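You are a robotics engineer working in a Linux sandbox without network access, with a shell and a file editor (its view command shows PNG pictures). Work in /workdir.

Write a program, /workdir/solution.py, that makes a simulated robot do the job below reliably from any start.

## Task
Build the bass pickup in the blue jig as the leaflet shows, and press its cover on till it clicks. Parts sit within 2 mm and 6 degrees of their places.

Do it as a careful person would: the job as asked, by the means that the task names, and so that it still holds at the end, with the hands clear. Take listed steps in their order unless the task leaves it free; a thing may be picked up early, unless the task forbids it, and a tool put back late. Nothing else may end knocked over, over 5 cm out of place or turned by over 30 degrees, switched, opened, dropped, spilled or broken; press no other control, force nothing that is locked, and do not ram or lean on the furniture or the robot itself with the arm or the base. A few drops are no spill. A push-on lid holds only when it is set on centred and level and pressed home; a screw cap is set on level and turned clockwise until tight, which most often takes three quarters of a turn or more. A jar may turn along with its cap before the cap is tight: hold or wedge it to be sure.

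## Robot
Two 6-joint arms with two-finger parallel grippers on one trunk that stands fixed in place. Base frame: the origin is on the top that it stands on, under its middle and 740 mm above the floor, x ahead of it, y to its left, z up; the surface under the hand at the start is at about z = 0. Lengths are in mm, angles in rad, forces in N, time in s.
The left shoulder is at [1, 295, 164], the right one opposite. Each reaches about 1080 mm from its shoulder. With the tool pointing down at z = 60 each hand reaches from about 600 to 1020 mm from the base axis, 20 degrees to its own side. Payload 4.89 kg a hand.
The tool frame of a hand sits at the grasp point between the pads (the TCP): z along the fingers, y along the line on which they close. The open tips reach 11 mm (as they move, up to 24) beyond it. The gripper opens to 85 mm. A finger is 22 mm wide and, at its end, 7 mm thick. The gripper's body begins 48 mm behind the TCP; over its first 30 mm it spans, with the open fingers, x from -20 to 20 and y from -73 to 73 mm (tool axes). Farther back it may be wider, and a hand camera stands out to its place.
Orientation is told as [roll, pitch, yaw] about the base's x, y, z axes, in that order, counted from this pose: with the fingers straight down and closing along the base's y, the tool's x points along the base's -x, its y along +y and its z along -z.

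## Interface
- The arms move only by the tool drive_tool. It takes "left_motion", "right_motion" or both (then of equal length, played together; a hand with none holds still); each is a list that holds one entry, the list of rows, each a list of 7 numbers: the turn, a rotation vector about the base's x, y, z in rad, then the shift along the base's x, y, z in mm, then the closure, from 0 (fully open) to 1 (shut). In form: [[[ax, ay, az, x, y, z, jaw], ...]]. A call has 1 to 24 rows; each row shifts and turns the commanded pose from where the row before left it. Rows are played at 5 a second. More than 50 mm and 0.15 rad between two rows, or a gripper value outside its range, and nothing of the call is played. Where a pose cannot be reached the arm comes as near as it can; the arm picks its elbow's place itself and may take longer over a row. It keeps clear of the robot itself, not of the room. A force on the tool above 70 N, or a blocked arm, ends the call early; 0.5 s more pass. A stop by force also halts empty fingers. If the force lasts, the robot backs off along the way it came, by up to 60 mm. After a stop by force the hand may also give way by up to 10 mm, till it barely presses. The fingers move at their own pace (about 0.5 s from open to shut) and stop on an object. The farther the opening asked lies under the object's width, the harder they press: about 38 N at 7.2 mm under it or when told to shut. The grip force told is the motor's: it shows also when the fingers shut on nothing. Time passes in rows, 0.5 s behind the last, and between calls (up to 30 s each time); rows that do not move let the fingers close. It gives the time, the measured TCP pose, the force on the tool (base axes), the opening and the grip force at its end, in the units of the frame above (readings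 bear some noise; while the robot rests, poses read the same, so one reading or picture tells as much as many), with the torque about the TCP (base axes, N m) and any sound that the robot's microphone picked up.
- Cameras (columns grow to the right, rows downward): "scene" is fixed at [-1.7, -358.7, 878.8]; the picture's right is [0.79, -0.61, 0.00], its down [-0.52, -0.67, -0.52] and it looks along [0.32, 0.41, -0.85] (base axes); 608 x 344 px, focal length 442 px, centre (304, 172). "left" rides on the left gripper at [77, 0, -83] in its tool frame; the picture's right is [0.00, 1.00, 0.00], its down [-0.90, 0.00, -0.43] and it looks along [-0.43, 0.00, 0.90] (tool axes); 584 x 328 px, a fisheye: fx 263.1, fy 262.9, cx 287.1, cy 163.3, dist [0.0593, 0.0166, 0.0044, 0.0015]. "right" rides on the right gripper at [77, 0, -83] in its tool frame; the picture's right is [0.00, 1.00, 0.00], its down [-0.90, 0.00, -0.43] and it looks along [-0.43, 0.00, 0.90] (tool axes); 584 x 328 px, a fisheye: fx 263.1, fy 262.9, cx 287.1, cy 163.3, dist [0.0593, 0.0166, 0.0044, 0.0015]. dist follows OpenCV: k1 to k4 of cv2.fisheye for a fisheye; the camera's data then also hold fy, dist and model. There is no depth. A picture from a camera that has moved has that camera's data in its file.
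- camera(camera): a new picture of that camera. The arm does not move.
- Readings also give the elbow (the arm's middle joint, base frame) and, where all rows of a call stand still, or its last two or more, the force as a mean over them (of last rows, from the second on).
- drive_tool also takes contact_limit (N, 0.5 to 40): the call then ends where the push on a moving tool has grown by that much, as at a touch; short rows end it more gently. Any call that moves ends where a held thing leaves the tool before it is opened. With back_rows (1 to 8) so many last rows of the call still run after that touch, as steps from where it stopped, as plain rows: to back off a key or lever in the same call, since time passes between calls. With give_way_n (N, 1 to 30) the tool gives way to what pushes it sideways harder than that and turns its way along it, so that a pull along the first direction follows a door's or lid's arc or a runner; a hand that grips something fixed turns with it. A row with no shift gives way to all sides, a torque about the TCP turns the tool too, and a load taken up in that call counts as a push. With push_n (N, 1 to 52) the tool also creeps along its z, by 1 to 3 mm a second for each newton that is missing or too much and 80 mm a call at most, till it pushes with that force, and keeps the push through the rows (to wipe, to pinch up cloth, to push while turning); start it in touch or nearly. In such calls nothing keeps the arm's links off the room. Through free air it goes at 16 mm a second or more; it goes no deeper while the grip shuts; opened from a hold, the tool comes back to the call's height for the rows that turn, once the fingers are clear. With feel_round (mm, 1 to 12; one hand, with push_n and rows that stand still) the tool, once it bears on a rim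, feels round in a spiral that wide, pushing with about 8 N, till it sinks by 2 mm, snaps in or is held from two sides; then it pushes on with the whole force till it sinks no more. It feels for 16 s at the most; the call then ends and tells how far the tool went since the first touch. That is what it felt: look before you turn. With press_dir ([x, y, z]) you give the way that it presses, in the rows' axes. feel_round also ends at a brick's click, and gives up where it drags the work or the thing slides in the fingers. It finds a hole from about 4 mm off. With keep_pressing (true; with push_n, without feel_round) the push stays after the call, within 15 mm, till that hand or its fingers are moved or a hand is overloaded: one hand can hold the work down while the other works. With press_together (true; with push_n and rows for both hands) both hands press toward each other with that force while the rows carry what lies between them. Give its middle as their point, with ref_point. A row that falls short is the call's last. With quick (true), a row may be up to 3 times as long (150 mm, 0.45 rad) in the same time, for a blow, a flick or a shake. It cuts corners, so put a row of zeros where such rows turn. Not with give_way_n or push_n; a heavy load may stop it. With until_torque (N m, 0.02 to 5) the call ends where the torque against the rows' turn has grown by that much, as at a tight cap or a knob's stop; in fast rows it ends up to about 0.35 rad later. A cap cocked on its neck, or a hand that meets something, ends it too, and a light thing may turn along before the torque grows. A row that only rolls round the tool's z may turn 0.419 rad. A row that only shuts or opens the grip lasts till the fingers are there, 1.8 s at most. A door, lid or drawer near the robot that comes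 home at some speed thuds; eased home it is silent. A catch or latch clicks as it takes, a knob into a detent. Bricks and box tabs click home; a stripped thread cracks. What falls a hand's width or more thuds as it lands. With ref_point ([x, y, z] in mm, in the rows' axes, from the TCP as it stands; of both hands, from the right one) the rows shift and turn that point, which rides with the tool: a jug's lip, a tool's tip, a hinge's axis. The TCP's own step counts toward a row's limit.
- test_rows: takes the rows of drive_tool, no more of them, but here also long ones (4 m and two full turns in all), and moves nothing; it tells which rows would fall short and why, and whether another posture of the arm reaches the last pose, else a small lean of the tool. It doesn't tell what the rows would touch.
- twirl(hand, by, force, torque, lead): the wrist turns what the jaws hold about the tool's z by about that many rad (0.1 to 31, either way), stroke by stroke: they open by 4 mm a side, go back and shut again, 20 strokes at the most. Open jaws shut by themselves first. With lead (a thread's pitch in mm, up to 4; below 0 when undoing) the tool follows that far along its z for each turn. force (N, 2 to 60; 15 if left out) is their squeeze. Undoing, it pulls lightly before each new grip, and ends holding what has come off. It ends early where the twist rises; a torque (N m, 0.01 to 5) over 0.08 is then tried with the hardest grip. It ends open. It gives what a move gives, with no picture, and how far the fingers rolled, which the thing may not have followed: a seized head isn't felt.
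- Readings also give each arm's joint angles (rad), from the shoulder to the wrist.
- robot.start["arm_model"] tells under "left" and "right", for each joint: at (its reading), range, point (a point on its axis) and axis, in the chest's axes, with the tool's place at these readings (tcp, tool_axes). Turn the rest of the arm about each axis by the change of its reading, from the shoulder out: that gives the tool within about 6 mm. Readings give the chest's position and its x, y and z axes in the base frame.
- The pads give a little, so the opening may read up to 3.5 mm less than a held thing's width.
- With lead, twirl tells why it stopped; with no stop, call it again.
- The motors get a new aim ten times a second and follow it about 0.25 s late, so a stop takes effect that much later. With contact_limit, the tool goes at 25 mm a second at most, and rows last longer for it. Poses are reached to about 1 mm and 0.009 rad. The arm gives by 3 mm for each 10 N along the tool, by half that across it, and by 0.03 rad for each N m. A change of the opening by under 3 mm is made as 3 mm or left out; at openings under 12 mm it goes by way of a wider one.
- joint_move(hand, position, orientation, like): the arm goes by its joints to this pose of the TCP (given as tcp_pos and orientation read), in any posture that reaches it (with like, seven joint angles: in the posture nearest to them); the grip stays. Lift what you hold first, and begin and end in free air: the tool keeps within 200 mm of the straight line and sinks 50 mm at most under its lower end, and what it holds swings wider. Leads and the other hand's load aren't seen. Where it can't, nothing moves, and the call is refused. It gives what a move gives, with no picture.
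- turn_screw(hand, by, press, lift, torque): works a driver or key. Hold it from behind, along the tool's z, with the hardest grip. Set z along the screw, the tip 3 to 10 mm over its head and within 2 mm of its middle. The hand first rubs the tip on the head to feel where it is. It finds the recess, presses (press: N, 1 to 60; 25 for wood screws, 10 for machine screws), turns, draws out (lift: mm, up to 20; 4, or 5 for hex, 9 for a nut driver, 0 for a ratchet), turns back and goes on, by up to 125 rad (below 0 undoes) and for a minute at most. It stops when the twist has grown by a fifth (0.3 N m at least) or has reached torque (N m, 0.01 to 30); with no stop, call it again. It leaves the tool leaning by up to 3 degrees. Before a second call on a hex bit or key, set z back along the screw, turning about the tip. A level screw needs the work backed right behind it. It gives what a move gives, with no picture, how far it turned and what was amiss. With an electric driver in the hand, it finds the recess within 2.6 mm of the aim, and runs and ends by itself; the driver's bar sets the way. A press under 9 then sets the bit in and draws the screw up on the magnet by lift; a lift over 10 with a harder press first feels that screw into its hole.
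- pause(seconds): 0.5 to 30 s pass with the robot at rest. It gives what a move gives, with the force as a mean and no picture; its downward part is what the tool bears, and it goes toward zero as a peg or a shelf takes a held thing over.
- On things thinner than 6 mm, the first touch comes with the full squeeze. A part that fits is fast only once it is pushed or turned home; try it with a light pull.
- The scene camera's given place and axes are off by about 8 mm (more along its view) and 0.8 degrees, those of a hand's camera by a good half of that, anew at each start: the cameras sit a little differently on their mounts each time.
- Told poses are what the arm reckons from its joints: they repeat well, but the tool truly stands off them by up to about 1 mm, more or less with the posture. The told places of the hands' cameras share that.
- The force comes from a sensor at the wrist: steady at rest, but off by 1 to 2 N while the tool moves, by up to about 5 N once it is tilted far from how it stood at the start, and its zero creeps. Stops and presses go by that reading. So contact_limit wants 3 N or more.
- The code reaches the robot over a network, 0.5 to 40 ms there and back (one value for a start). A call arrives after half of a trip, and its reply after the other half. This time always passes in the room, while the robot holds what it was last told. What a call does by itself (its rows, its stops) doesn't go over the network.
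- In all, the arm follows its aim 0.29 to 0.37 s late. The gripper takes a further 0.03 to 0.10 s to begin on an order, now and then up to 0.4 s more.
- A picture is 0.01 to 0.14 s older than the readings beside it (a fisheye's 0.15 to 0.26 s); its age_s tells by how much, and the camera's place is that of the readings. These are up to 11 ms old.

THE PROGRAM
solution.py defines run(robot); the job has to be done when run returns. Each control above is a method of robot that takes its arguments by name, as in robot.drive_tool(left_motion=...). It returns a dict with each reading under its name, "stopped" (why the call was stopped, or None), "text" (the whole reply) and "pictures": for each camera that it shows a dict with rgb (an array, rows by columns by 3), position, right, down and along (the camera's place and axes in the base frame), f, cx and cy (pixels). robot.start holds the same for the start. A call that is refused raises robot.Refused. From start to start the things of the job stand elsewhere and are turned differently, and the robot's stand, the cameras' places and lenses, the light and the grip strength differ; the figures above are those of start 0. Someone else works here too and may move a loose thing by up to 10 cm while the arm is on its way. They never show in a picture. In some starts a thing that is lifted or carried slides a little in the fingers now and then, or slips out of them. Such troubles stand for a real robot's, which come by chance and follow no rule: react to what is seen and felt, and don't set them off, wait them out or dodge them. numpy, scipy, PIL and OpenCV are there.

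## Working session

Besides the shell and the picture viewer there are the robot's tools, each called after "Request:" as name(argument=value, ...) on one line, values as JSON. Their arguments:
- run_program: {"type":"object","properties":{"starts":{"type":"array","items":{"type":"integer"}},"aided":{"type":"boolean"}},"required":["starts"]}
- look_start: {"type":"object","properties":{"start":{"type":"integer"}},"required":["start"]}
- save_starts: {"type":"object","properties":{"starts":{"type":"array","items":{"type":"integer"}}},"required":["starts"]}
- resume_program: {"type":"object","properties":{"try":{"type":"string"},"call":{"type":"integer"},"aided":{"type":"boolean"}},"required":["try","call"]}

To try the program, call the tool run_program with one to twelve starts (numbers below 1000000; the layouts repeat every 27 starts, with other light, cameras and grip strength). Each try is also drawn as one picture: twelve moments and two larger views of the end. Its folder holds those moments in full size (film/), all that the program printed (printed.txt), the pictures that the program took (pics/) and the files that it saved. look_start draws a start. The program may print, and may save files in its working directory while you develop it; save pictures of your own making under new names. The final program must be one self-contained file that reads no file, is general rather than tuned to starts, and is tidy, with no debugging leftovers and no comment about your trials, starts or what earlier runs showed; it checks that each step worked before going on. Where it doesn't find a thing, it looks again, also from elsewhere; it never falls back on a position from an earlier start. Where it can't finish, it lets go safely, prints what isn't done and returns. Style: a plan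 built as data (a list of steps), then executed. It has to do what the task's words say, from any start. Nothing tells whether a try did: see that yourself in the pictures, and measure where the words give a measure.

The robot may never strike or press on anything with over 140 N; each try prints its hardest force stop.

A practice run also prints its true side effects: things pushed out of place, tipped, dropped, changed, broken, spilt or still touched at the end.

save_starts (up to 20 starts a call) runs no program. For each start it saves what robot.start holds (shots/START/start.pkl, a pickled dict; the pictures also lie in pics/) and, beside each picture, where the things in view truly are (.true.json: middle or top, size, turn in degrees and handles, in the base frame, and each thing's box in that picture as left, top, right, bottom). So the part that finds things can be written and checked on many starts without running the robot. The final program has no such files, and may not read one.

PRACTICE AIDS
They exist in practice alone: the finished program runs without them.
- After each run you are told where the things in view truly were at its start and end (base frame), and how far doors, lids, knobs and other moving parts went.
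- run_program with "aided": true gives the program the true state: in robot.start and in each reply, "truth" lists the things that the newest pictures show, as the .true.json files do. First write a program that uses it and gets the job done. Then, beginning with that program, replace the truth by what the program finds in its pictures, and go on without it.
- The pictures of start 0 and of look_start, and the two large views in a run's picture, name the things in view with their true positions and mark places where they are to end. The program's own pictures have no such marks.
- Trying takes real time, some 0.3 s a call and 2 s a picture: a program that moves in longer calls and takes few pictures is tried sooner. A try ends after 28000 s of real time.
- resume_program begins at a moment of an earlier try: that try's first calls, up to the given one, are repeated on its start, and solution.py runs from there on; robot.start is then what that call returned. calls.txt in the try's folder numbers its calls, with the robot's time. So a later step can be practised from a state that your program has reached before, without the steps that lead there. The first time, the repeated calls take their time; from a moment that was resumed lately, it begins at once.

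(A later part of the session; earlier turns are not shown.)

```bash
cd /workdir && cat src/4_* src/5_*
```

```text
# ---------------------------------------------------------------- finding things in pictures

# How far a thing may be from a guess, along and about its own axes.
LYING_LEVEL = (2.5, 2.5, 0.3, 0.003, 0.003, 0.04)
LYING_ASKEW = (3, 3, 3, 0.12, 0.08, 0.05)


def views_of(thing, views, others=(), most=4):
    """The pictures that show a thing best."""
    def worth(view):
        return len(visible_edges(thing, view, others)[0]) / norm(view.eye - thing.position) ** 2
    ranked = sorted(((worth(view), k) for k, view in enumerate(views)), reverse=True)
    return [views[k] for value, k in ranked[:most] if value > 0.15 * ranked[0][0]]


def colour_of(thing, view, others):
    points = apply(thing.frame, thing.shape.face)
    points = points[view.shows(points, [other for other in others if other is not thing])]
    return np.median(view.sample(view.project(points)[None])[0], 0) if len(points) > 3 else None


def has_its_colour(thing, views, others=()):
    """Whether a thing's top has the right colour in any picture; glare may spoil it in some."""
    for colour in (colour_of(thing, view, others) for view in views):
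        if colour is not None:
            red, green, blue = np.log(colour + 10)
            grey = abs(red - blue) < 0.3
            if {JIG: blue - red > 0.25, PLATE: green - blue > 0.62 and red - green < 0.5 * (green - blue),
                    SPACER: grey and colour[1] > 120, COVER: colour[1] < 100}.get(thing.shape, grey):
                return True
    return False


def pin_down(thing, views, others):
    """Fit a thing to pictures as lying level, or askew where they clearly show it so."""
    home_in(thing, views, LYING_LEVEL, others, tries=250)
    fit([thing], views, LYING_LEVEL, others)
    level = agreement([thing], views, others)
    if level < 0.85 and thing.shape is not JIG:
        askew = Thing(thing.shape, thing.frame)
        home_in(askew, views, LYING_ASKEW, others, rounds=5)
        fit([askew], views, LYING_ASKEW, others)
        if agreement([askew], views, others) > level + 0.12:
            thing.frame = askew.frame


def find_parts(shape, views, others, count, feet):
    """Up to so many more things of a shape that lie more or less level in the pictures, at one of
    several heights; the first of these is the likeliest."""
    guesses = [(merit, Thing(shape, place), view) for view in views
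               for merit, place in match_outline(shape, view, Chart(view.middle()[:2], (190, 190), 1.5), feet[0])]
    found, tried = [], []
    for _, thing, view in sorted(guesses, key=lambda guess: -guess[0]):
        known = [*others, *found]
        if len(found) == count or len(tried) > count + 8:
            break
        taken = tried + [other.position for other in known if other.shape is shape or feet[0] < JIG.high[2] / 2]
        if any(norm(thing.position[:2] - place[:2]) < 8 for place in taken) or not has_its_colour(thing, [view], known):
            continue
        tried.append(thing.position)
        near = views_of(thing, views, known)
        way = (view.eye - thing.position) / (view.eye[2] - thing.position[2] - shape.face[0, 2])
        frames = np.array([frame(*way * (foot - feet[0])) @ thing.frame for foot in feet])
        thing.frame = frames[support(thing, frames, near, known, 2.0).argmax()]
        pin_down(thing, near, known)
        if tilt_of(thing.frame) < 0.45 and agreement([thing], near, known) > 0.6 and has_its_colour(thing, near, known):
            found.append(thing)
    return found


def in_rack_hole(trays, points, radius):
    return (norm(apply(inv(trays.frame), points)[:, None, :2] - RACK_HOLES, axis=2) < radius).any(1)


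def ground(grounds, points):
    """The height of what lies under points: the bench or one of the grounds. The first of these is
    the trays, whose rack has holes."""
    height = np.zeros(len(points))
    for thing in grounds:
        local, boxes = apply(inv(thing.frame), points)[:, None, :2], thing.shape.boxes
        over = ((local > boxes[:, 0, :2]) & (local < boxes[:, 1, :2])).all(2)
        height = np.maximum(height, (over * (boxes[:, 1, 2] + thing.position[2])).max(1))
    return np.where(in_rack_hole(grounds[0], points, POLE_RADIUS + 1) & (height < RACK_TOP + 1), TRAY_TOP, height)


def resting(grounds, things, places, attitudes):
    """The frames of pole pieces at level places and in attitudes (tilt and its bearing), let down
    to the ground. Those that would stick in something or topple over are left out."""
    turns = Rotation.from_euler("yz", attitudes).as_matrix()
    frames = np.tile(np.eye(4), (len(places), len(turns), 1, 1))
    frames[..., :3, :3], frames[..., :2, 3] = turns, places[:, None]
    frames = frames.reshape(-1, 4, 4)
    half, radius = POLE_LONG / 2, POLE_RADIUS
    upright, flat = frames[:, 2, 2] > 0.9999, frames[:, 2, 2] < 0.01
    foot = np.c_[radius * ~upright, np.zeros(len(frames)), -half * ~flat]
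    foot = frames[:, :3, 3] + np.einsum("nij,nj->ni", frames[:, :3, :3], foot)
    frames[:, 2, 3] = ground(grounds, foot) - foot[:, 2]
    outline = np.vstack([ring(0, 0, z, radius, 6, (-0.52, 5.76))[:, :3] for z in (-half, 0, half)]
                        + [[(radius, 0, z) for z in np.linspace(-half, half, 9)], [(0, 0, -half)]])
    points = apply(frames, outline)
    gap = gaps(points.reshape(-1, 3), [grounds[0], *things], 3.0).reshape(points.shape[:2])
    gap = np.minimum(gap, points[..., 2])
    across = ((points - frames[:, None, :3, 3])[..., :2] * (foot - frames[:, :3, 3])[:, None, :2]).sum(2) <= 0
    propped = upright | flat | ((gap < 1) & across & (points[..., 2] > points[..., 2].min(1)[:, None] + 3)).any(1)
    racked = in_rack_hole(grounds[0], apply(frames, [(0, 0, -half)])[:, 0], 2.5) & (frames[:, 2, 2] > 0.9)
    return frames[((gap.min(1) > -1) & propped) | racked]


def pole_merit(frames, views, things, blur):
    """How well pole pieces at many frames would lie on the pictures' edges, from -1 to 1. A pole
    mirrors the room: upright, little but its top shows; lying, mostly streaks along it."""
    half = POLE_LONG / 2
    streaks = [line((x, y, -half), (x, y, half), 6, 3) for x, y, *_ in ring(0, 0, 0, POLE_RADIUS, 8, (-1.2, 1.2))]
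    edges = np.vstack([POLE.edges] + streaks)
    kinds = np.array([(edges[:, 5] == 0) & (edges[:, 2] > 0), (edges[:, 5] == 0) & (edges[:, 2] < 0), edges[:, 5] != 0])
    upright, lying = ([share] @ (kinds / kinds.sum(1, keepdims=True)) for share in ((0.75, 0.05, 0.2), (0.3, 0.25, 0.45)))
    shares = lying + (upright - lying) * frames[:, 2, 2:3] ** 2
    total, weights = np.zeros(len(frames)), np.zeros(len(frames))
    for view in views:
        away = norm(frames[:, :3, 3] - view.eye, axis=1)
        weight = (150 / away) ** 2 * (away < 340) * view.shows(frames[:, :3, 3], things)
        for batch in np.array_split(np.flatnonzero(weight), np.count_nonzero(weight) // 20000 + 1):
            if len(batch):
                _, pixels, normals = trace(view, facing(POLE, frames[batch], view.eye), edges)
                total[batch] += weight[batch] * (edge_support(view, pixels, normals, blur) * shares[batch]).sum(1)
        weights += weight
    return total / (weights + 0.25)


def busy_places(views, grounds, things, chart):
    """For each place of a chart, how much the pictures show edges that run more than one way."""
    points = chart.points(0)
    points[..., 2] = np.maximum(ground(grounds, points.reshape(-1, 3)).reshape(points.shape[:2]) + 4, 11)
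    total, weights = 0, 0.15
    for view in views:
        edges = view.edge_map(0)
        busy = cv2.GaussianBlur(norm(edges, axis=2), (0, 0), 5) - norm(view.edge_map(5), axis=2)
        away = norm(points - view.eye, axis=2)
        weight = (150 / away) ** 2 * (away < 340) * view.shows(points.reshape(-1, 3), things).reshape(away.shape)
        total, weights = total + weight * np.sqrt(view.sample(view.project(points), busy).clip(0)), weights + weight
    return total / weights


def attitude_of(place):
    return tilt_of(place), np.arctan2(place[1, 2], place[0, 2])


def pin_down_pole(place, views, grounds, things):
    """The best frame for a pole piece near a guess, and its merit."""
    for size in (1, 0.35):
        tilt, bearing = attitude_of(place)
        steps = size * np.linspace(-1, 1, 5)
        tilts = [tilt] if tilt < 0.05 or tilt > 1.55 else np.clip(tilt + 0.16 * steps, 0.2, 1.35)
        attitudes = list(itertools.product(tilts, [0] if tilt < 0.05 else bearing + 0.2 * steps))
        places = Chart(place[:2, 3], (1.5 * size, 1.5 * size), 0.5 * size).points(0)[..., :2].reshape(-1, 2)
        frames = np.vstack([[place], resting(grounds, things, places, attitudes)])
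        merits = pole_merit(frames, views, things, 0.8)
        place = frames[merits.argmax()]
    return merits.max(), place


def find_poles(views, grounds, things, chart, count):
    """Up to so many pole pieces within a chart, however they stand, lean or lie, with their merits."""
    views = [view.without(grounds, things) for view in views]
    busy = ndimage.grey_closing(busy_places(views, grounds, things, chart), 7)
    places = chart.points(0)[busy >= max(0.42, np.sort(busy.ravel())[-min(1500, busy.size)])][:, :2]
    attitudes = [(tilt, turn * np.pi * k / number) for k in range(18) for tilt, turn, number in (
        (0, 0, 1), (0.33, 2, 8), (0.6, 2, 12), (0.87, 2, 16), (1.14, 2, 16), (np.pi / 2, 1, 12)) if k < number]
    frames = resting(grounds, things, places, attitudes)
    merits = pole_merit(frames, views, things, 1.2)
    found = []
    while len(frames) and merits.max() > 0.13 and len(found) < count + 6:
        near = norm(frames[:, :3, 3] - frames[merits.argmax(), :3, 3], axis=1) < 9.5
        kinds = np.digitize(frames[:, 2, 2], [0.01, 0.9999])
        fits = [pin_down_pole(frames[np.where(near & (kinds == kind), merits, -1).argmax()], views, grounds, things)
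                for kind in set(kinds[near])]
        merit, place = max(fits, key=lambda item: item[0] - 0.04 * (0.01 < item[1][2, 2] < 0.9999))
        found.append((merit, Thing(POLE, place)))
        rest = ~near & (norm(frames[:, :3, 3] - place[:3, 3], axis=1) > 9.5)
        frames, merits = frames[rest], merits[rest]
    return sorted(found, key=lambda item: -item[0])


def find_cloth(views, bench):
    """The room that the red cloth may take, as far as no picture shows it empty."""
    cell = 12.0
    chart, heights = Chart(bench.position[:2], (360, 660), cell), np.arange(cell / 2, 175, cell)
    points = np.stack([chart.points(z) for z in heights], 2)
    red, clear = np.zeros(points.shape[:3]), np.zeros(points.shape[:3], bool)
    for view in views:
        mask = ndimage.binary_opening(view.redness(), np.ones((5, 5)))
        mask = ndimage.binary_fill_holes(ndimage.binary_closing(np.pad(mask, 20, "edge"), iterations=8))[20:-20, 20:-20]
        seen = view.shows(points.reshape(-1, 3)).reshape(red.shape)
        pixels = view.project(points).reshape(len(chart.xs), -1, 2)
        hit = view.sample(pixels, mask.astype(np.float32)).reshape(red.shape) > 0.5
        red, clear = red + (seen & hit), clear | (seen & ~hit)
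    labels, count = ndimage.label(np.logical_and.accumulate((red >= 2) & ~clear, 2))
    if not count:
        return []
    body = labels == np.bincount(labels.ravel())[1:].argmax() + 1
    boxes = [box(chart.xs[i] + np.array([-cell, cell]) / 2, chart.ys[np.flatnonzero(body[i, :, k])[[0, -1]]],
                 (0, heights[k] + cell))
             for i in range(len(chart.xs)) for k in range(0, len(heights), 2) if body[i, :, k].any()]
    return [Thing(Shape("cloth", boxes), np.eye(4))] if boxes else []


def lettering(jig, side, views, others):
    """How much white lettering one long side of the jig shows; None if no picture shows that side."""
    points = apply(jig.frame, skin([box(50, (50.3 * side,) * 2, (6, 14))], 0.7))
    def frontal(view):
        toward = view.eye - points.mean(0)
        return side * toward @ jig.frame[:3, 1] / norm(toward) ** 2 * view.shows(points[::9], others).mean() ** 3
    view = max(views, key=frontal)
    if frontal(view) < 1 / 900:
        return None
    red = view.sample(view.project(points[view.shows(points, others)])[None])[0, :, 0]
    return np.log((np.percentile(red, 90) + 10) / (np.percentile(red, 20) + 10))
# ---------------------------------------------------------------- choosing grips

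# `direct` tells whether a part so held may go straight to its seat; `feel`, whether the finger tips
# are to feel for what it lies on.
Grasp = namedtuple("Grasp", "cost hand width opening direct feel")
HOVER = 45.0            # how far short of a thing the hand stops to look at it
GRIP_DEPTHS = {PLATE: (4.0, 2.8, PLATE_THICK), SPACER: (4.5,), MAGNET: (3.0,), COIL: (5.0,), COVER: (11.0, 7.0)}
HALF_TURNS = (np.eye(4), frame(yaw=np.pi))
POLE_REACH = tip_reach(2 * POLE_RADIUS)
STEEPEST = 1.1          # how far the hand leans to take a lying pole piece by its end


def flat_grasps(thing):
    """Sets of ways to take a flat part across its width. It is held near its top, so that the
    fingers leave room for its neighbours in the jig."""
    shape, width = thing.shape, width_of(thing.shape)
    for (rank, depth), aside, turn in itertools.product(enumerate(GRIP_DEPTHS[shape]), (0, -6, 6, -12, 12, -20, 20), HALF_TURNS):
        hand = thing.frame @ frame(x=aside, z=shape.face[0, 2] - depth + tip_reach(width)) @ turn
        yield [Grasp(2 * rank + abs(aside) / 5 + (play < 8), hand, width, width + play, True, depth <= PLATE_THICK)
               for play in (12, 6.5)]


def foot_room(x, z, slant):
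    """How high the finger tips would stay over the bench if they stood a pole piece on it, whose
    middle lies at x and z from theirs. Nil at a slant at which the rest of the hand would not."""
    return (POLE_LONG / 2 - 11 * abs(np.sin(slant)) - x * np.sin(slant) - z * np.cos(slant)) * (-1.1 < slant < 0.62)


def pole_grasps(pole):
    """Sets of ways to take a pole piece, one for each attitude of the hand. Best is a grip from above
    on an upright one; next, one by which it can be stood up; last, one by which to lay it elsewhere:
    across it or by both its ends."""
    tilt, bearing = attitude_of(pole.frame)
    upright = tilt < 0.05
    x, z = (ticks.ravel() for ticks in np.meshgrid(np.arange(-16, 16.1), np.arange(-8, 4, 0.5)))
    along = np.linspace(-POLE_LONG / 2, POLE_LONG / 2, 77)
    if upright:
        attitudes = itertools.product(np.arange(16) * np.pi / 8, (0, -0.2, 0.2, 0.45, 0.7))
    else:
        attitudes = itertools.product((bearing, bearing + np.pi), np.arange(-0.6, STEEPEST + 0.05, 0.1))
    for yaw, pitch in attitudes:
        slant = wrap(tilt * np.cos(yaw - bearing) - pitch, np.pi)
        on_pad = (abs(x[:, None] + along * np.sin(slant)) < 10) & (z[:, None] + along * np.cos(slant) > 1)
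        contact, foot = POLE_LONG * on_pad.mean(1), foot_room(x, z, slant)
        direct = upright & (abs(slant) < 0.25) & (foot > 10.5)
        costs = np.select([contact < 3, direct, foot > 2, contact > 6],
                          [np.inf, 6 * abs(slant) + abs(contact - 4.2) + 0.2 * abs(x) + 0.3 * (14 - foot).clip(0),
                           10 + 3 * abs(slant) + (6 - contact).clip(0) + (5 - foot).clip(0) + 0.1 * abs(x),
                           26 + 4 * abs(pitch) + 0.3 * (14 - contact).clip(0) + 0.1 * abs(x)], np.inf)
        attitude = frame(*pole.position, pitch=pitch, yaw=yaw)
        yield [Grasp(costs[k] + (play < 8), attitude @ nudge([-x[k], 0, POLE_REACH - z[k], 0, 0, 0]),
                     2 * POLE_RADIUS, 2 * POLE_RADIUS + play, direct[k], False)
               for k in np.argsort(costs)[:30 if upright else 250] if costs[k] < np.inf for play in (11, 6.5)]
    for side, pitch in itertools.product(SIDES if tilt > 1.5 else (), (0, -0.25, 0.25, 0.5, 0.75)):
        attitude = frame(*pole.position, pitch=pitch, yaw=bearing + side * np.pi / 2)
        yield [Grasp(34 + 4 * abs(pitch) + 0.3 * abs(aside) + high + (play < 8),
                     attitude @ frame(x=aside, z=POLE_REACH + high - 3), POLE_LONG, POLE_LONG + play, False, False)
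               for aside in (0, -4, 4, -8, 8) for high in (0, 1, 2) for play in (11, 6.5)]


def backed(pose, by):
    """A hand's pose drawn back along its fingers."""
    return np.r_[spot(frame(*pose), (0, 0, by)), pose[3:]]


def roomy_grasps(thing, others):
    """Of each set of ways to take a thing, the best for which the hand has room."""
    found = []
    near, close = ([other for other in others if gaps(thing.position[None], [other], far)[0] < far] for far in (330, 90))
    for grasps in filter(None, pole_grasps(thing) if thing.shape is POLE else flat_grasps(thing)):
        tips = np.array([apply(grasp.hand, swept_tips(grasp.width, grasp.opening)) for grasp in grasps])
        rooms = gaps(tips.reshape(-1, 3), close, 8.0).reshape(len(grasps), -1).min(1)
        roomy = [grasp._replace(cost=grasp.cost + 6 / (1 + max(room, 0)))
                 for grasp, room in zip(grasps, rooms) if room > (-1.0 if grasp.feel else 0.4)]
        for grasp in sorted(roomy, key=lambda grasp: grasp.cost)[:4]:
            points = hand_skin(grasp.opening)
            points = points[points[:, 2] > 9 - POLE_REACH]
            if gaps(apply(grasp.hand, np.vstack([points, points + [0, 0, HOVER / 2]])), near, 8.0).min() > 1:
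                found.append(grasp)
                break
    return found
```

```bash
cd /workdir && cat src/6_* src/8_*
```

```text
# ---------------------------------------------------------------- looking round

# Where to look, in the bench's frame: x, y, the camera's distance, the hand's yaw and pitch.
TOUR = [(-70, 205, 200, 0, 0.25), (60, 215, 230, 0, 0), (40, 220, 230, -1.57, 0.1),
        (40, -120, 210, -1.57, 0.25), (-110, -130, 200, -1.57, 0.25), (-150, -190, 200, 0, 0.25),
        (-210, -320, 220, 0, 0.5), (-130, -310, 200, 0, 0.25), (-120, -270, 210, 1.57, 0.25),
        (40, -250, 230, 1.57, 0.25), (10, -280, 230, 0, 0.1), (70, -190, 220, 0, 0)]
SWEEP = [(-190, 40, 0), (-80, 60, 1.57), (50, 60, 0), (50, 180, 1.57), (-70, 190, 0), (-190, 170, 1.57),
         (-190, 310, 0), (-70, 310, 1.57), (60, 310, 0), (60, 430, 1.57), (-70, 430, 0), (-190, 430, 1.57)]
ROUND_THE_JIG = [(190, 0, 0), (190, -0.9, 0.5), (170, -1.9, 0.1), (190, -2.6, 0.4), (190, 0.9, 0.5), (170, 1.9, 0.1)]
STOCK = {COVER: 1, PLATE: 1, SPACER: 2, COIL: 2, MAGNET: 2, POLE: 10}

# How far a thing may be from where it was, along and about its own axes.
ON_THE_BENCH = (2.0, 2.0, 0.5, 0.002, 0.002, 0.02)
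IN_ITS_PLAY = np.array([0.6, 0.6, 1e-4, 1e-6, 1e-6, 0.007])


class Scout:
    """Takes the pictures and keeps track of where the jig and the parts are."""

    def __init__(self, robot):
        self.rig = Rig(robot)
        self.arm = self.rig.arms["right"]
        self.built = {}
        self.views = []

    def look(self):
        self.views = self.views[-45:] + [self.rig.look(self.arm)]
        return self.views[-1]

    def look_at(self, point, distance, yaw=None, pitch=0.25):
        """A list of one picture of a point, or of none if the hand cannot get there."""
        yaw = self.arm.aim[5] if yaw is None else yaw
        return [self.look()] if self.rig.face(self.arm, point, distance, yaw, pitch) else []

    def screens(self, *but):
        """What may hide something from a camera."""
        things = self.rig.loose + self.rig.body + [self.rig.leaflet]
        return [thing for thing in things if thing not in but and thing.shape.name != "cloth"]

    def stock(self, shape):
        """The things of a shape that are known to lie about."""
        return [thing for thing in self.rig.loose if thing.shape is shape and thing not in self.built.values()]

    def missing(self, shape):
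        return STOCK[shape] - sum(thing.shape is shape for thing in self.rig.loose)

    def find_bench(self):
        rig, pictures = self.rig, self.rig.robot.start["pictures"]
        views = [View(pictures["scene"])] + [View(pictures[name], arm) for name, arm in rig.arms.items()]
        for name in ("left", "right"):
            rig.park(rig.arms[name])
        place = find_trays(views)
        if place is None:
            views = [View(rig.robot.camera(camera="scene")["pictures"]["scene"])]
            place = find_trays(views + [rig.look(arm) for arm in rig.arms.values()])
        if place is None:
            raise Trouble("the trays are nowhere to be seen")
        rig.set_bench(place)

    def find_jig(self):
        """The jig's frame, give or take half a turn."""
        for x, y, distance in ((0, 0, 300), (-50, 0, 250), (50, 0, 250), (0, 120, 280), (0, -120, 280)):
            views = self.look_at(spot(self.rig.bench.frame, (x, y, 0)), distance, 0.0)
            for jig in find_parts(JIG, views, [self.arm.held] if self.arm.held else [], 1, [0.0]):
                return levelled(jig.frame)
        raise Trouble("the jig is nowhere to be seen")

    def use(self, arm):
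        """Go on with an arm, after calibrating its camera on the jig if that is not done yet."""
        self.arm, jig = arm, self.built["jig"]
        if arm.calibrated:
            return
        views = [view for distance, yaw, pitch in ROUND_THE_JIG
                 for view in self.look_at(spot(jig.frame, (0, 0, 25)), distance, yaw, pitch)]
        target, others = Thing(JIG, levelled(jig.frame)), self.screens(jig)
        calibrate(arm, views, [target], others, (16, 12, 10, 8, 6, 5, 4, 3, 2.5, 2, 1.5, 1.25))
        if agreement([target], views, others) < 0.7:
            raise Trouble(f"the {arm.name} camera could not be calibrated")
        shift(list(self.built.values()), target.frame)
        arm.calibrated = True

    def tour(self):
        return [view for x, y, distance, yaw, pitch in TOUR
                for view in self.look_at(spot(self.rig.bench.frame, (x, y, TRAY_TOP)), distance, yaw, pitch)]

    def grounds(self, point):
        """What a pole piece at a point may lie on."""
        on_jig = gaps(np.array([point]), [self.built["jig"]], 60.0)[0] < 35
        return [self.rig.bench] + [thing for thing in self.built.values() if on_jig and thing.shape is not POLE]

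    def inspect(self, pole, views=()):
        """Take a close look at a pole piece from two sides. Tells whether it is one."""
        others = self.screens(pole)
        pole.views = views_of(pole, views, others, 2) + [
            view for yaw in (0, 1.57) for view in self.look_at(pole.position, 150, yaw_of(self.rig.bench.frame) + yaw, 0.0)]
        found = find_poles(pole.views, self.grounds(pole.position), others, Chart(pole.position[:2], (12, 12), 1.5), 1)
        if not found or found[0][0] < 0.17:
            return False
        pole.frame = found[0][1].frame
        return True

    def take_stock(self, shape, views, chart, on_jig=False):
        """Add the things of a shape that the pictures show and that are not known yet."""
        if shape is POLE:
            grounds = self.grounds(self.built["jig"].position) if on_jig else [self.rig.bench]
            for merit, pole in find_poles(views, grounds, self.screens(), chart, self.missing(POLE)):
                sure = merit > 0.3 and tilt_of(pole.frame) < 0.05 and not on_jig
                if self.missing(POLE) > 0 and (sure or self.inspect(pole, views)):
                    self.rig.loose.append(pole)
            return
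        low = [TRAY_TOP, 0.0, BLOCK_TOP] if shape in (COIL, COVER) else [BLOCK_TOP, TRAY_TOP, 0.0]
        for feet in ([foot + np.array([0, -4, 4]) for foot in (34, 45, 23)] if on_jig else [low, [3, 0, 6, 20]]):
            if self.missing(shape):
                self.rig.loose += find_parts(shape, views, self.screens(), self.missing(shape), feet)

    def face_the_label(self):
        """Turn the jig's frame so that its lettered side is toward -y, as in the leaflet."""
        jig = self.built["jig"]
        for side in (None, *SIDES):
            if side:
                self.look_at(spot(jig.frame, (0, 50 * side, 10)), 180, yaw_of(jig.frame) - side * np.pi / 2, -0.3)
            front, back = (lettering(jig, side, self.views, self.screens(jig)) for side in SIDES)
            if front is not None or back is not None:
                if (0.22 if front is None else front) < (0.22 if back is None else back):
                    jig.frame = jig.frame @ HALF_TURNS[1]
                return

    def survey(self):
        """Find the bench and the jig, calibrate the camera on them, and find the parts."""
        rig = self.rig
        self.find_bench()
        jig = self.built["jig"] = Thing(JIG, self.find_jig())
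        rig.loose.append(jig)
        self.use(self.arm)
        views = self.tour()
        place = find_trays(self.views)
        trays = Thing(TRAYS, rig.bench.frame if place is None else place)
        home_in(trays, views, (4, 4, 0, 0, 0, 0.015), [jig], tries=300)
        calibrate(self.arm, self.views, [jig, trays], [], (3, 2.5, 2, 1.5, 1.25))
        rig.set_bench(trays.frame)
        rig.loose += find_cloth(views, trays)
        self.face_the_label()
        for shape in STOCK:
            self.take_stock(shape, views, Chart(spot(trays.frame, (-50, -220, 0))[:2], (240, 190), 2))

    def search(self, shape, point):
        """Look for the missing things of a shape at a point, round it, and at last all over the bench."""
        views, (x0, y0, _) = [], point
        on_jig = len(self.grounds([x0, y0, 0])) > 1
        for reach, stops in ((50, [(0, 0, 0), (0, 0, 1.57), (0, 0, -1.57)]),
                             (170, [(90, 0, 0), (0, -90, -1.57), (-90, 0, 0), (0, 90, 1.57)])):
            views += [view for x, y, yaw in stops for view in self.look_at([x0 + x, y0 + y, 8 + 22 * on_jig], 190, yaw)]
            for high in {on_jig, False}:
                if self.missing(shape):
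                    self.take_stock(shape, views, Chart((x0, y0), (reach, reach), 2), high)
            if not self.missing(shape):
                return
        for side in sorted(SIDES, key=lambda side: -side * (y0 - self.rig.bench.position[1])):
            views = [view for x, y, yaw in SWEEP
                     for view in self.look_at(spot(self.rig.bench.frame, (x, y * side, 0)), 230, yaw * side)]
            self.take_stock(shape, views, Chart(spot(self.rig.bench.frame, (-50, 240 * side, 0))[:2], (290, 300), 2))
            if not self.missing(shape):
                return

    def confirm(self, thing):
        """Whether a thing still lies where it did; its frame is fitted to a new picture."""
        others, before, view = self.screens(thing), thing.frame, self.look()
        if thing.shape is POLE:
            grounds = self.grounds(thing.position)
            blind = [each.without(grounds, others) for each in (view, *thing.views)]
            if pin_down_pole(before, blind[:1], grounds, others)[0] < 0.12:
                return False
            thing.frame = pin_down_pole(before, blind, grounds, others)[1]
            return True
        home_in(thing, [view], (1.2, 1.2, 0.2, 0, 0, 0.02), others, tries=200)
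        fit([thing], [view], (2, 2, 0.3, 0.004, 0.004, 0.03), others, expected=before)
        return agreement([thing], [view], others) > 0.6

    def refit(self, view, play):
        """Fit the jig and what is built in it to a picture: all as one, then the parts within a
        share of their play. Tells whether the jig still stands there."""
        jig, *parts = self.built.values()
        others, before = self.screens(), jig.frame
        fit([jig, *parts], [view], ON_THE_BENCH, others, expected=levelled(before))
        if agreement([jig, *parts], [view], others) < 0.4:
            shift([jig, *parts], before)
            return False
        if parts:
            fit(parts, [view], play * IN_ITS_PLAY, others)
        return True

    def follow_jig(self):
        """Find the jig again after it has been moved."""
        before, place = self.built["jig"].frame, self.find_jig()
        turn = HALF_TURNS[int(place[:3, 0] @ before[:3, 0] < 0)]
        shift(list(self.built.values()), place @ turn)
# ---------------------------------------------------------------- the plan

# A part's seat lies at an offset from its host; `entry` tells how far over it the two first meet.
Step = namedtuple("Step", "name shape host offset entry")
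ROWS = {"far": ROW_Y, "near": -ROW_Y}
COIL_FOOT = PLATE_THICK + SPACER_THICK

PLAN = [
    Step("baseplate", PLATE, "jig", (0, 0, PLATE_SEAT), 6.0),
    *[Step(f"{row} spacer", SPACER, "baseplate", (0, y, PLATE_THICK), PIN_TOP - PLATE_THICK) for row, y in ROWS.items()],
    *[Step(f"{row} magnet", MAGNET, f"{row} spacer", (0, 0, 0), SPACER_THICK) for row in ROWS],
    *[Step(f"{row} coil", COIL, "baseplate", (0, y, COIL_FOOT), PIN_TOP - COIL_FOOT) for row, y in ROWS.items()],
    *[Step(f"{row} pole piece {k + 1}", POLE, f"{row} coil", (x, 0, POLE_LONG / 2), COIL_THICK + 1)
      for row in ROWS for k, x in enumerate(POLE_XS)],
    Step("cover", COVER, "baseplate", (0, 0, PLATE_THICK), 5.5),
]


def run(robot):
    job = Job(robot)
    job.survey()
    for step in PLAN:
        job.build(step)
    job.withdraw()
```

```bash
cd /workdir && cat src/7_*
```

```text
# ---------------------------------------------------------------- handling the parts

LONGEST_DROP = 7.6      # a part is let go no higher over its seat than this
SNAP_FORCE = 36.0
ATTEMPTS = 9
LEFT_TRAY = (PLATE, SPACER, MAGNET)
TAMP_OPENINGS = {SPACER: 10.0, COVER: 38.0}
# Where else to try, along and across the seat, when a part bears on a rim.
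# How far a part may be from where it is thought to be, along and about its own axes.
IN_THE_HAND = (1.0, 0.4, 0.5, 0.005, 0.008, 0.006)
POLE_IN_HAND = (1.5, 0.25, 0.5, 0.005, 0.03, 1e-4)
SLID_IN_HAND = (3.0, 0.3, 2.0, 0.005, 0.08, 0.005)
TRIES = [(0, 0), (0, 0), (0.8, 0), (-0.8, 0), (0, 0.7), (0, -0.7), (1.6, 0), (-1.6, 0)]


class Job(Scout):
    """Moves the parts into the jig."""

    def __init__(self, robot):
        super().__init__(robot)
        self.failed = []        # the hand's frames in grasps that came to nothing

    # ------------------------------------------------ taking

    def go_to_grasp(self, thing):
        """Bring a hand over a thing for the best grasp in reach. Tells that grasp, or None."""
        rig = self.rig
        grasps = roomy_grasps(thing, rig.obstacles(thing))
        for arm in rig.arms.values():
            choices = [(grasp.cost + 0.3 * abs(pose[5] - arm.aim[5]) + 15 * self.failures(grasp), grasp, pose)
                       for grasp in grasps for pose in rig.windings(arm, grasp.hand)]
            for _, grasp, pose in sorted(choices, key=lambda choice: choice[0]):
                if rig.reaches(arm, pose) and rig.reaches(arm, backed(pose, HOVER)):
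                    self.use(arm)
                    if rig.travel(arm, backed(pose, HOVER), grasp.opening, then=[pose, raised(pose, 40)]):
                        return grasp
        return None

    def failures(self, grasp):
        """How often a grasp much like this one has failed."""
        changes = [step_between(grasp.hand, hand @ turn) for hand in self.failed for turn in HALF_TURNS]
        return sum(norm(change[:3]) < 5 and norm(change[3:]) < 0.15 for change in changes)

    def take(self, thing, grasp):
        """Look once more, go down to a thing, grip it and lift it."""
        rig, arm, before, name = self.rig, self.arm, thing.frame, thing.shape.name
        self.failed.append(grasp.hand)
        if not self.confirm(thing):
            raise Trouble(f"the {name} is no longer where it was")
        change = frame(*(thing.position - before[:3, 3])) if thing.shape is POLE else thing.frame @ inv(before)
        pose = pose_of(change @ grasp.hand @ frame(y=-arm.middle), arm.aim[5])
        rig.drive(arm, backed(pose, 25))
        if rig.creep(arm, backed(pose, 7), force=5, step=5):
            rig.creep(arm, backed(pose, -2 * grasp.feel))
        if norm(rig.pose(arm)[:3] - pose[:3]) > 2.2:
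            rig.drive(arm, backed(arm.aim, 25), step=8)
            raise Trouble(f"the hand met something before it got to the {name}")
        rig.set_opening(arm, grasp.width - 8)
        if not grasp.width - 4 < rig.width(arm) < grasp.width + 1.5:
            rig.set_opening(arm, grasp.opening)
            raise Trouble(f"the fingers missed the {name}")
        self.hold(thing, grasp.width)
        self.failed.pop()
        rig.drive(arm, raised(arm.aim, 8), step=3)
        rig.drive(arm, raised(arm.aim, 32), step=12)

    def hold(self, thing, width):
        """Note that the hand holds a thing: the pads bring it to their middle and square to them."""
        arm = self.arm
        grip = inv(frame(*self.rig.pose(arm))) @ thing.frame
        pitch = np.arctan2(grip[0, 2], grip[2, 2]) if thing.shape is POLE else np.arctan2(-grip[2, 0], grip[0, 0])
        turn = {"roll": np.pi / 2} if width == POLE_LONG else {"pitch": wrap(pitch, np.pi)}
        arm.held, arm.span, thing.views = thing, width, []
        arm.grip = arm.taken = frame(grip[0, 3], arm.middle, grip[2, 3], **turn)

    def release(self):
        rig, arm = self.rig, self.arm
        pressing = max(rig.force(arm)[2] - 1, 0)
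        if pressing > 2:
            rig.drive(arm, raised(arm.aim, pressing / 3.3), step=1.5)
        arm.held = None
        rig.drive(arm, arm.aim, opening=arm.span + 8, settle=1)
        rig.drive(arm, backed(arm.aim, 12), step=4)
        rig.drive(arm, raised(arm.aim, 18))

    def way_to_rest(self):
        """How to put the held thing on the bench, a pole piece upright if the grip allows. Tells the
        frames of the thing and of the hand, and of the hand as it will take the thing again."""
        arm = self.arm
        if arm.held.shape is not POLE:
            return np.eye(4), inv(arm.grip), inv(arm.grip)
        (x, _, z), axis = arm.grip[:3, 3], arm.grip[:3, 2]
        if arm.span != POLE_LONG and foot_room(x, z + POLE_REACH, np.arctan2(axis[0], axis[2])) > 1.5:
            standing = frame(z=POLE_LONG / 2)
            return standing, standing @ inv(arm.grip), frame(z=POLE_LONG - 5 + POLE_REACH)
        lying = frame(z=POLE_RADIUS, yaw=np.pi / 2 * (arm.span == POLE_LONG))
        low = -z + POLE_LONG / 2 * abs(axis[2]) + POLE_RADIUS * norm(axis[:2])
        return (lying @ frame(pitch=np.pi / 2), frame(x=-x, z=max(low, POLE_REACH)),
                lying @ frame(pitch=STEEPEST) @ frame(x=-5, z=POLE_REACH + 3))

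    def set_down(self):
        """Put what the hand holds on a free place of the bench, where it is easy to take again."""
        rig, arm, thing = self.rig, self.arm, self.arm.held
        rest, hand, again = self.way_to_rest()
        others = [other for other in rig.obstacles() if other.shape is not BENCH_TOP]
        outline, points = apply(rest, skin(thing.shape.boxes, 10)), hand_skin(arm.span + 12)
        spots = apply(rig.bench.frame, [(x, y, 0) for x in range(-200, 120, 25) for y in range(-210, 211, 30)])
        places = [frame(x, y, yaw=yaw_of(rig.bench.frame) + turn * np.pi / 4)
                  for x, y, _ in spots[gaps(spots, others, 40.0) > 24] for turn in range(8)]
        choices = [(norm(pose[:2] - arm.aim[:2]) + norm(place[:3, 3] - rig.bench.position) + 30 * abs(pose[5] - arm.aim[5]),
                    pose, place) for place in places for pose in rig.windings(arm, place @ hand)]
        for _, pose, place in sorted(choices, key=lambda choice: choice[0]):
            next_grip = pose_of(place @ again, pose[5])
            poses = [pose, raised(pose, 48), backed(next_grip, HOVER), next_grip]
            if (gaps(apply(place, outline), others).min() > 18 and rig.clearance(points, poses, others) > 6
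                    and rig.travel(arm, raised(pose, 48), then=poses)):
                rig.creep(arm, raised(pose, 6), step=6)
                rig.creep(arm, raised(pose, -4), force=3, step=0.7)
                thing.frame = frame(*(rig.pose(arm) - pose)[:2]) @ place @ rest
                return self.release()
        rig.creep(arm, raised(arm.aim, -arm.aim[2]), force=3, step=3)
        self.release()

    # ------------------------------------------------ placing

    def seat_of(self, step):
        return self.built[step.host].frame @ frame(*step.offset)

    def seat_poses(self, step):
        """The poses in which the hand would hold its part in its seat, the nearest first."""
        arm, seat = self.arm, self.seat_of(step)
        poses = [pose for turn in HALF_TURNS for pose in self.rig.windings(arm, seat @ turn @ inv(arm.grip))]
        return sorted(poses, key=lambda pose: abs(pose[5] - arm.aim[5]))

    def lowest(self, pose):
        """How near to such a pose the hand may go before a finger would touch what is built."""
        points = swept_tips(self.arm.span, self.arm.span + 8)
        return next(height for height in np.arange(0, 99, 0.5)
                    if self.rig.clearance(points, [raised(pose, height)], self.built.values()) > 0.7)

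    def headroom(self, step):
        """How high over its seat a part passes everything that is built."""
        top = max(thing.position[2] + thing.shape.high[2] for thing in self.built.values())
        return top - self.seat_of(step)[2, 3] - step.shape.low[2]

    def go_over_seat(self, step):
        """Carry the part to the jig. Tells whether the grip on it allows to seat it."""
        rig, arm = self.rig, self.arm
        return any(
            rig.reaches(arm, pose) and self.lowest(pose) < LONGEST_DROP
            and rig.travel(arm, raised(pose, self.headroom(step) + 22), then=[pose])
            for pose in self.seat_poses(step))

    def watch_grip(self):
        """Fit the part in the hand to a new picture, which is returned. If it seems to have slid, it
        is sought anew with the help of a second picture that has another background."""
        arm, view = self.arm, self.look()
        held = arm.held
        held.frame = view.hand @ arm.grip
        fit([held], [view], POLE_IN_HAND if held.shape is POLE else IN_THE_HAND, expected=view.hand @ arm.taken)
        arm.grip = inv(view.hand) @ held.frame
        if held.shape is POLE:
            return view
        if agreement([held], [view]) < 0.62:
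            self.rig.drive(arm, arm.aim + [9, 9, 18, 0, 0, 0], settle=2)
            earlier, view = copy.copy(view), self.look()
            earlier.told, earlier.fingers = view.told, view.fingers
            held.frame = view.hand @ arm.grip
            slid = Thing(held.shape, held.frame)
            home_in(slid, [earlier, view], SLID_IN_HAND, rounds=5)
            fit([slid], [earlier, view], SLID_IN_HAND, expected=held.frame)
            self.slide = (agreement([held], [earlier, view]), agreement([slid], [earlier, view]), inv(view.hand) @ slid.frame)
            if agreement([slid], [earlier, view]) > agreement([held], [earlier, view]) + 0.15:
                held.frame = slid.frame
                arm.grip = arm.taken = inv(view.hand) @ slid.frame
        else:
            arm.middle += 0.3 * (arm.grip[1, 3] - arm.middle)
        return view

    def sight(self, step):
        """Fit the part in the hand, the jig and the part's host to one new picture. Tells whether
        the jig is still there."""
        view, host = self.watch_grip(), self.built[step.host]
        if not self.refit(view, 0.4):
            return False
        if host.shape is not JIG:
            fit([host], [view], 0.3 * IN_ITS_PLAY, self.screens())
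        return True

    def insert(self, step, aside):
        """Lower the part into its seat as far as the fingers may go. Tells whether it went in."""
        rig, arm = self.rig, self.arm
        seated = self.seat_poses(step)[0]
        seated[:3] += self.seat_of(step)[:3, :2] @ aside
        lowest = max(self.lowest(seated) - 1, -1.0)
        rig.drive(arm, raised(seated, step.entry + 4), step=2)
        if rig.creep(arm, raised(seated, step.entry + 2.5), step=0.5):
            rig.creep(arm, raised(seated, step.entry - 2), force=5, step=0.4)
        for force in (5, 8, 11):
            if rig.pose(arm)[2] < seated[2] + max(lowest, 0) + 1.5:
                break
            rig.creep(arm, np.r_[arm.aim[:2], seated[2] + lowest, arm.aim[3:]], force=force, step=1)
        return rig.pose(arm)[2] < seated[2] + min(step.entry - 1.3, LONGEST_DROP)

    def snap(self):
        """Press the cover down till it clicks."""
        self.rig.creep(self.arm, raised(self.arm.aim, -16), force=SNAP_FORCE)

    def tamp(self, step):
        """Press a part home with the finger tips, rubbing it round if it stands a little proud of its
        seat. Tells whether it ends at the right height."""
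        rig, arm, shape = self.rig, self.arm, step.shape
        opening = TAMP_OPENINGS.get(shape, 0.0)
        hand = self.seat_of(step) @ frame(z=shape.face[0, 2] + tip_reach(opening))
        flush = min((pose for turn in HALF_TURNS for pose in rig.windings(arm, hand @ turn)),
                    key=lambda pose: abs(pose[5] - arm.aim[5]))
        rig.drive(arm, raised(flush, max(arm.aim[2] - flush[2], 24)), opening=opening, settle=2)
        rig.creep(arm, raised(flush, 10), force=5, step=5)
        self.felt = []
        for radius in (0, 1.5, 3):
            if radius:
                circle = np.c_[ring(0, 0, 0, radius, 12)[:, :3], np.zeros((12, 3))]
                rig.drive(arm, *(arm.aim + circle), arm.aim, step=0.7, push_n=4)
            rig.creep(arm, np.r_[arm.aim[:2], flush[2] - 4, arm.aim[3:]], force=10, step=1.5)
            if shape is COVER and rig.pose(arm)[2] < flush[2] + 4:
                self.snap()
            proud = rig.pose(arm)[2] - flush[2]
            self.felt.append(proud)
            if not 1.6 < proud < 12:
                break
        rig.drive(arm, raised(arm.aim, 8), raised(arm.aim, 26), step=9)
        return abs(proud) < 1.6

    def looks_seated(self, step, thing):
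        """Whether a new picture shows a part down in its seat."""
        self.rig.drive(self.arm, raised(self.arm.aim, 20), opening=JAW_SPAN, settle=2)
        view, others = self.look(), self.screens(thing)
        thing.frame = self.seat_of(step)
        self.refit(view, 1.0)
        seat = thing.frame = self.seat_of(step)
        if thing.shape is POLE:
            heights = np.arange(-2, 12, 0.5)
            merits = pole_merit(np.array([seat @ frame(z=z) for z in heights]), [view], [], 0.7)
            self.note = (merits.max(), heights[merits.argmax()])
            return merits.max() > 0.1 and heights[merits.argmax()] < 1.8
        if thing.shape is not MAGNET:
            fit([thing], [view], IN_ITS_PLAY, others)
        self.note = agreement([thing], [view], others, 1.75)
        return self.note > 0.4 and (thing.shape is not MAGNET or has_its_colour(thing, [view], others))

    def check_seat(self, step, thing):
        """Whether a part that has been let go sits right, to the eye and to the touch."""
        if step.shape is POLE or (step.shape is COVER and self.rig.clicked):
            return self.looks_seated(step, thing) or self.tamp(step)
        return self.tamp(step) and self.looks_seated(step, thing)

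    def place(self, step):
        """Seat the part that hangs over its seat, and let it go."""
        rig, arm = self.rig, self.arm
        if not self.sight(step):
            self.follow_jig()
            if not (self.go_over_seat(step) and self.sight(step)):
                raise Trouble("the jig has been moved out of reach")
        for aside in TRIES:
            rig.creep(arm, raised(self.seat_poses(step)[0], step.entry + 6), force=6, step=5, settle=2)
            self.sight(step)
            if self.insert(step, aside):
                rig.clicked = False
                if step.shape is COVER:
                    self.snap()
                return self.release()
        raise Trouble(f"the {step.shape.name} did not go in")

    # ------------------------------------------------ one step of the plan

    def fetch(self, step):
        """Bring a hand over a part for a step: first one that lies on the jig, else the handiest.
        Tells the part and the grasp."""
        def trouble(thing):
            on_jig = gaps(thing.position[None], [self.built["jig"]])[0] < 30 and thing.position[2] > 20
            return norm(thing.position - self.seat_of(step)[:3, 3]) + 500 * tilt_of(thing.frame) - 2000 * on_jig

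        for search in (False, True):
            if search and self.missing(step.shape):
                self.search(step.shape, spot(self.rig.bench.frame, (0, 205 if step.shape in LEFT_TRAY else -205, 0)))
            for thing in sorted(self.stock(step.shape), key=trouble):
                grasp = self.go_to_grasp(thing)
                if grasp:
                    return thing, grasp
        raise Trouble(f"there is no {step.shape.name} that a hand can take")

    def attempt(self, step, thing, grasp):
        """Take a part and seat it, or put it down for a better grip. Tells whether it is seated."""
        self.take(thing, grasp)
        if not (grasp.direct and self.go_over_seat(step)):
            self.set_down()
            if thing.shape is POLE and tilt_of(thing.frame) > 0.05 and not self.inspect(thing):
                raise Trouble("the pole piece has rolled away")
            return False
        self.place(step)
        if not self.check_seat(step, thing):
            raise Trouble(f"the {step.shape.name} is not in its seat")
        return True

    def recover(self, step, thing):
        """After a mishap, put a part down or find where it is. Tells whether that is in its seat."""
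        rig, arm, point = self.rig, self.arm, thing.position
        rig.drive(arm, raised(arm.aim, 25), step=10)
        if arm.held:
            self.set_down()
            return False
        if norm(point[:2] - self.seat_of(step)[:2, 3]) < 20 and self.tamp(step):
            if self.looks_seated(step, thing) or step.shape is POLE:
                return True
        rig.loose.remove(thing)
        self.search(thing.shape, point)
        return False

    def build(self, step):
        """Fetch a part, put it in its seat and check it there; after a mishap, try again."""
        for _ in range(ATTEMPTS):
            thing, grasp = self.fetch(step)
            try:
                seated = self.attempt(step, thing, grasp)
            except Trouble as trouble:
                print(f"{step.name}: {trouble}")
                seated = self.recover(step, thing)
            if seated:
                self.built[step.name] = thing
                return
        raise Trouble(f"the {step.name} could not be fitted")

    def withdraw(self):
        """Put down whatever is still held and take the hands clear of the work."""
        rig, arm = self.rig, self.arm
        if arm.held:
            self.set_down()
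        rig.park(arm)
```

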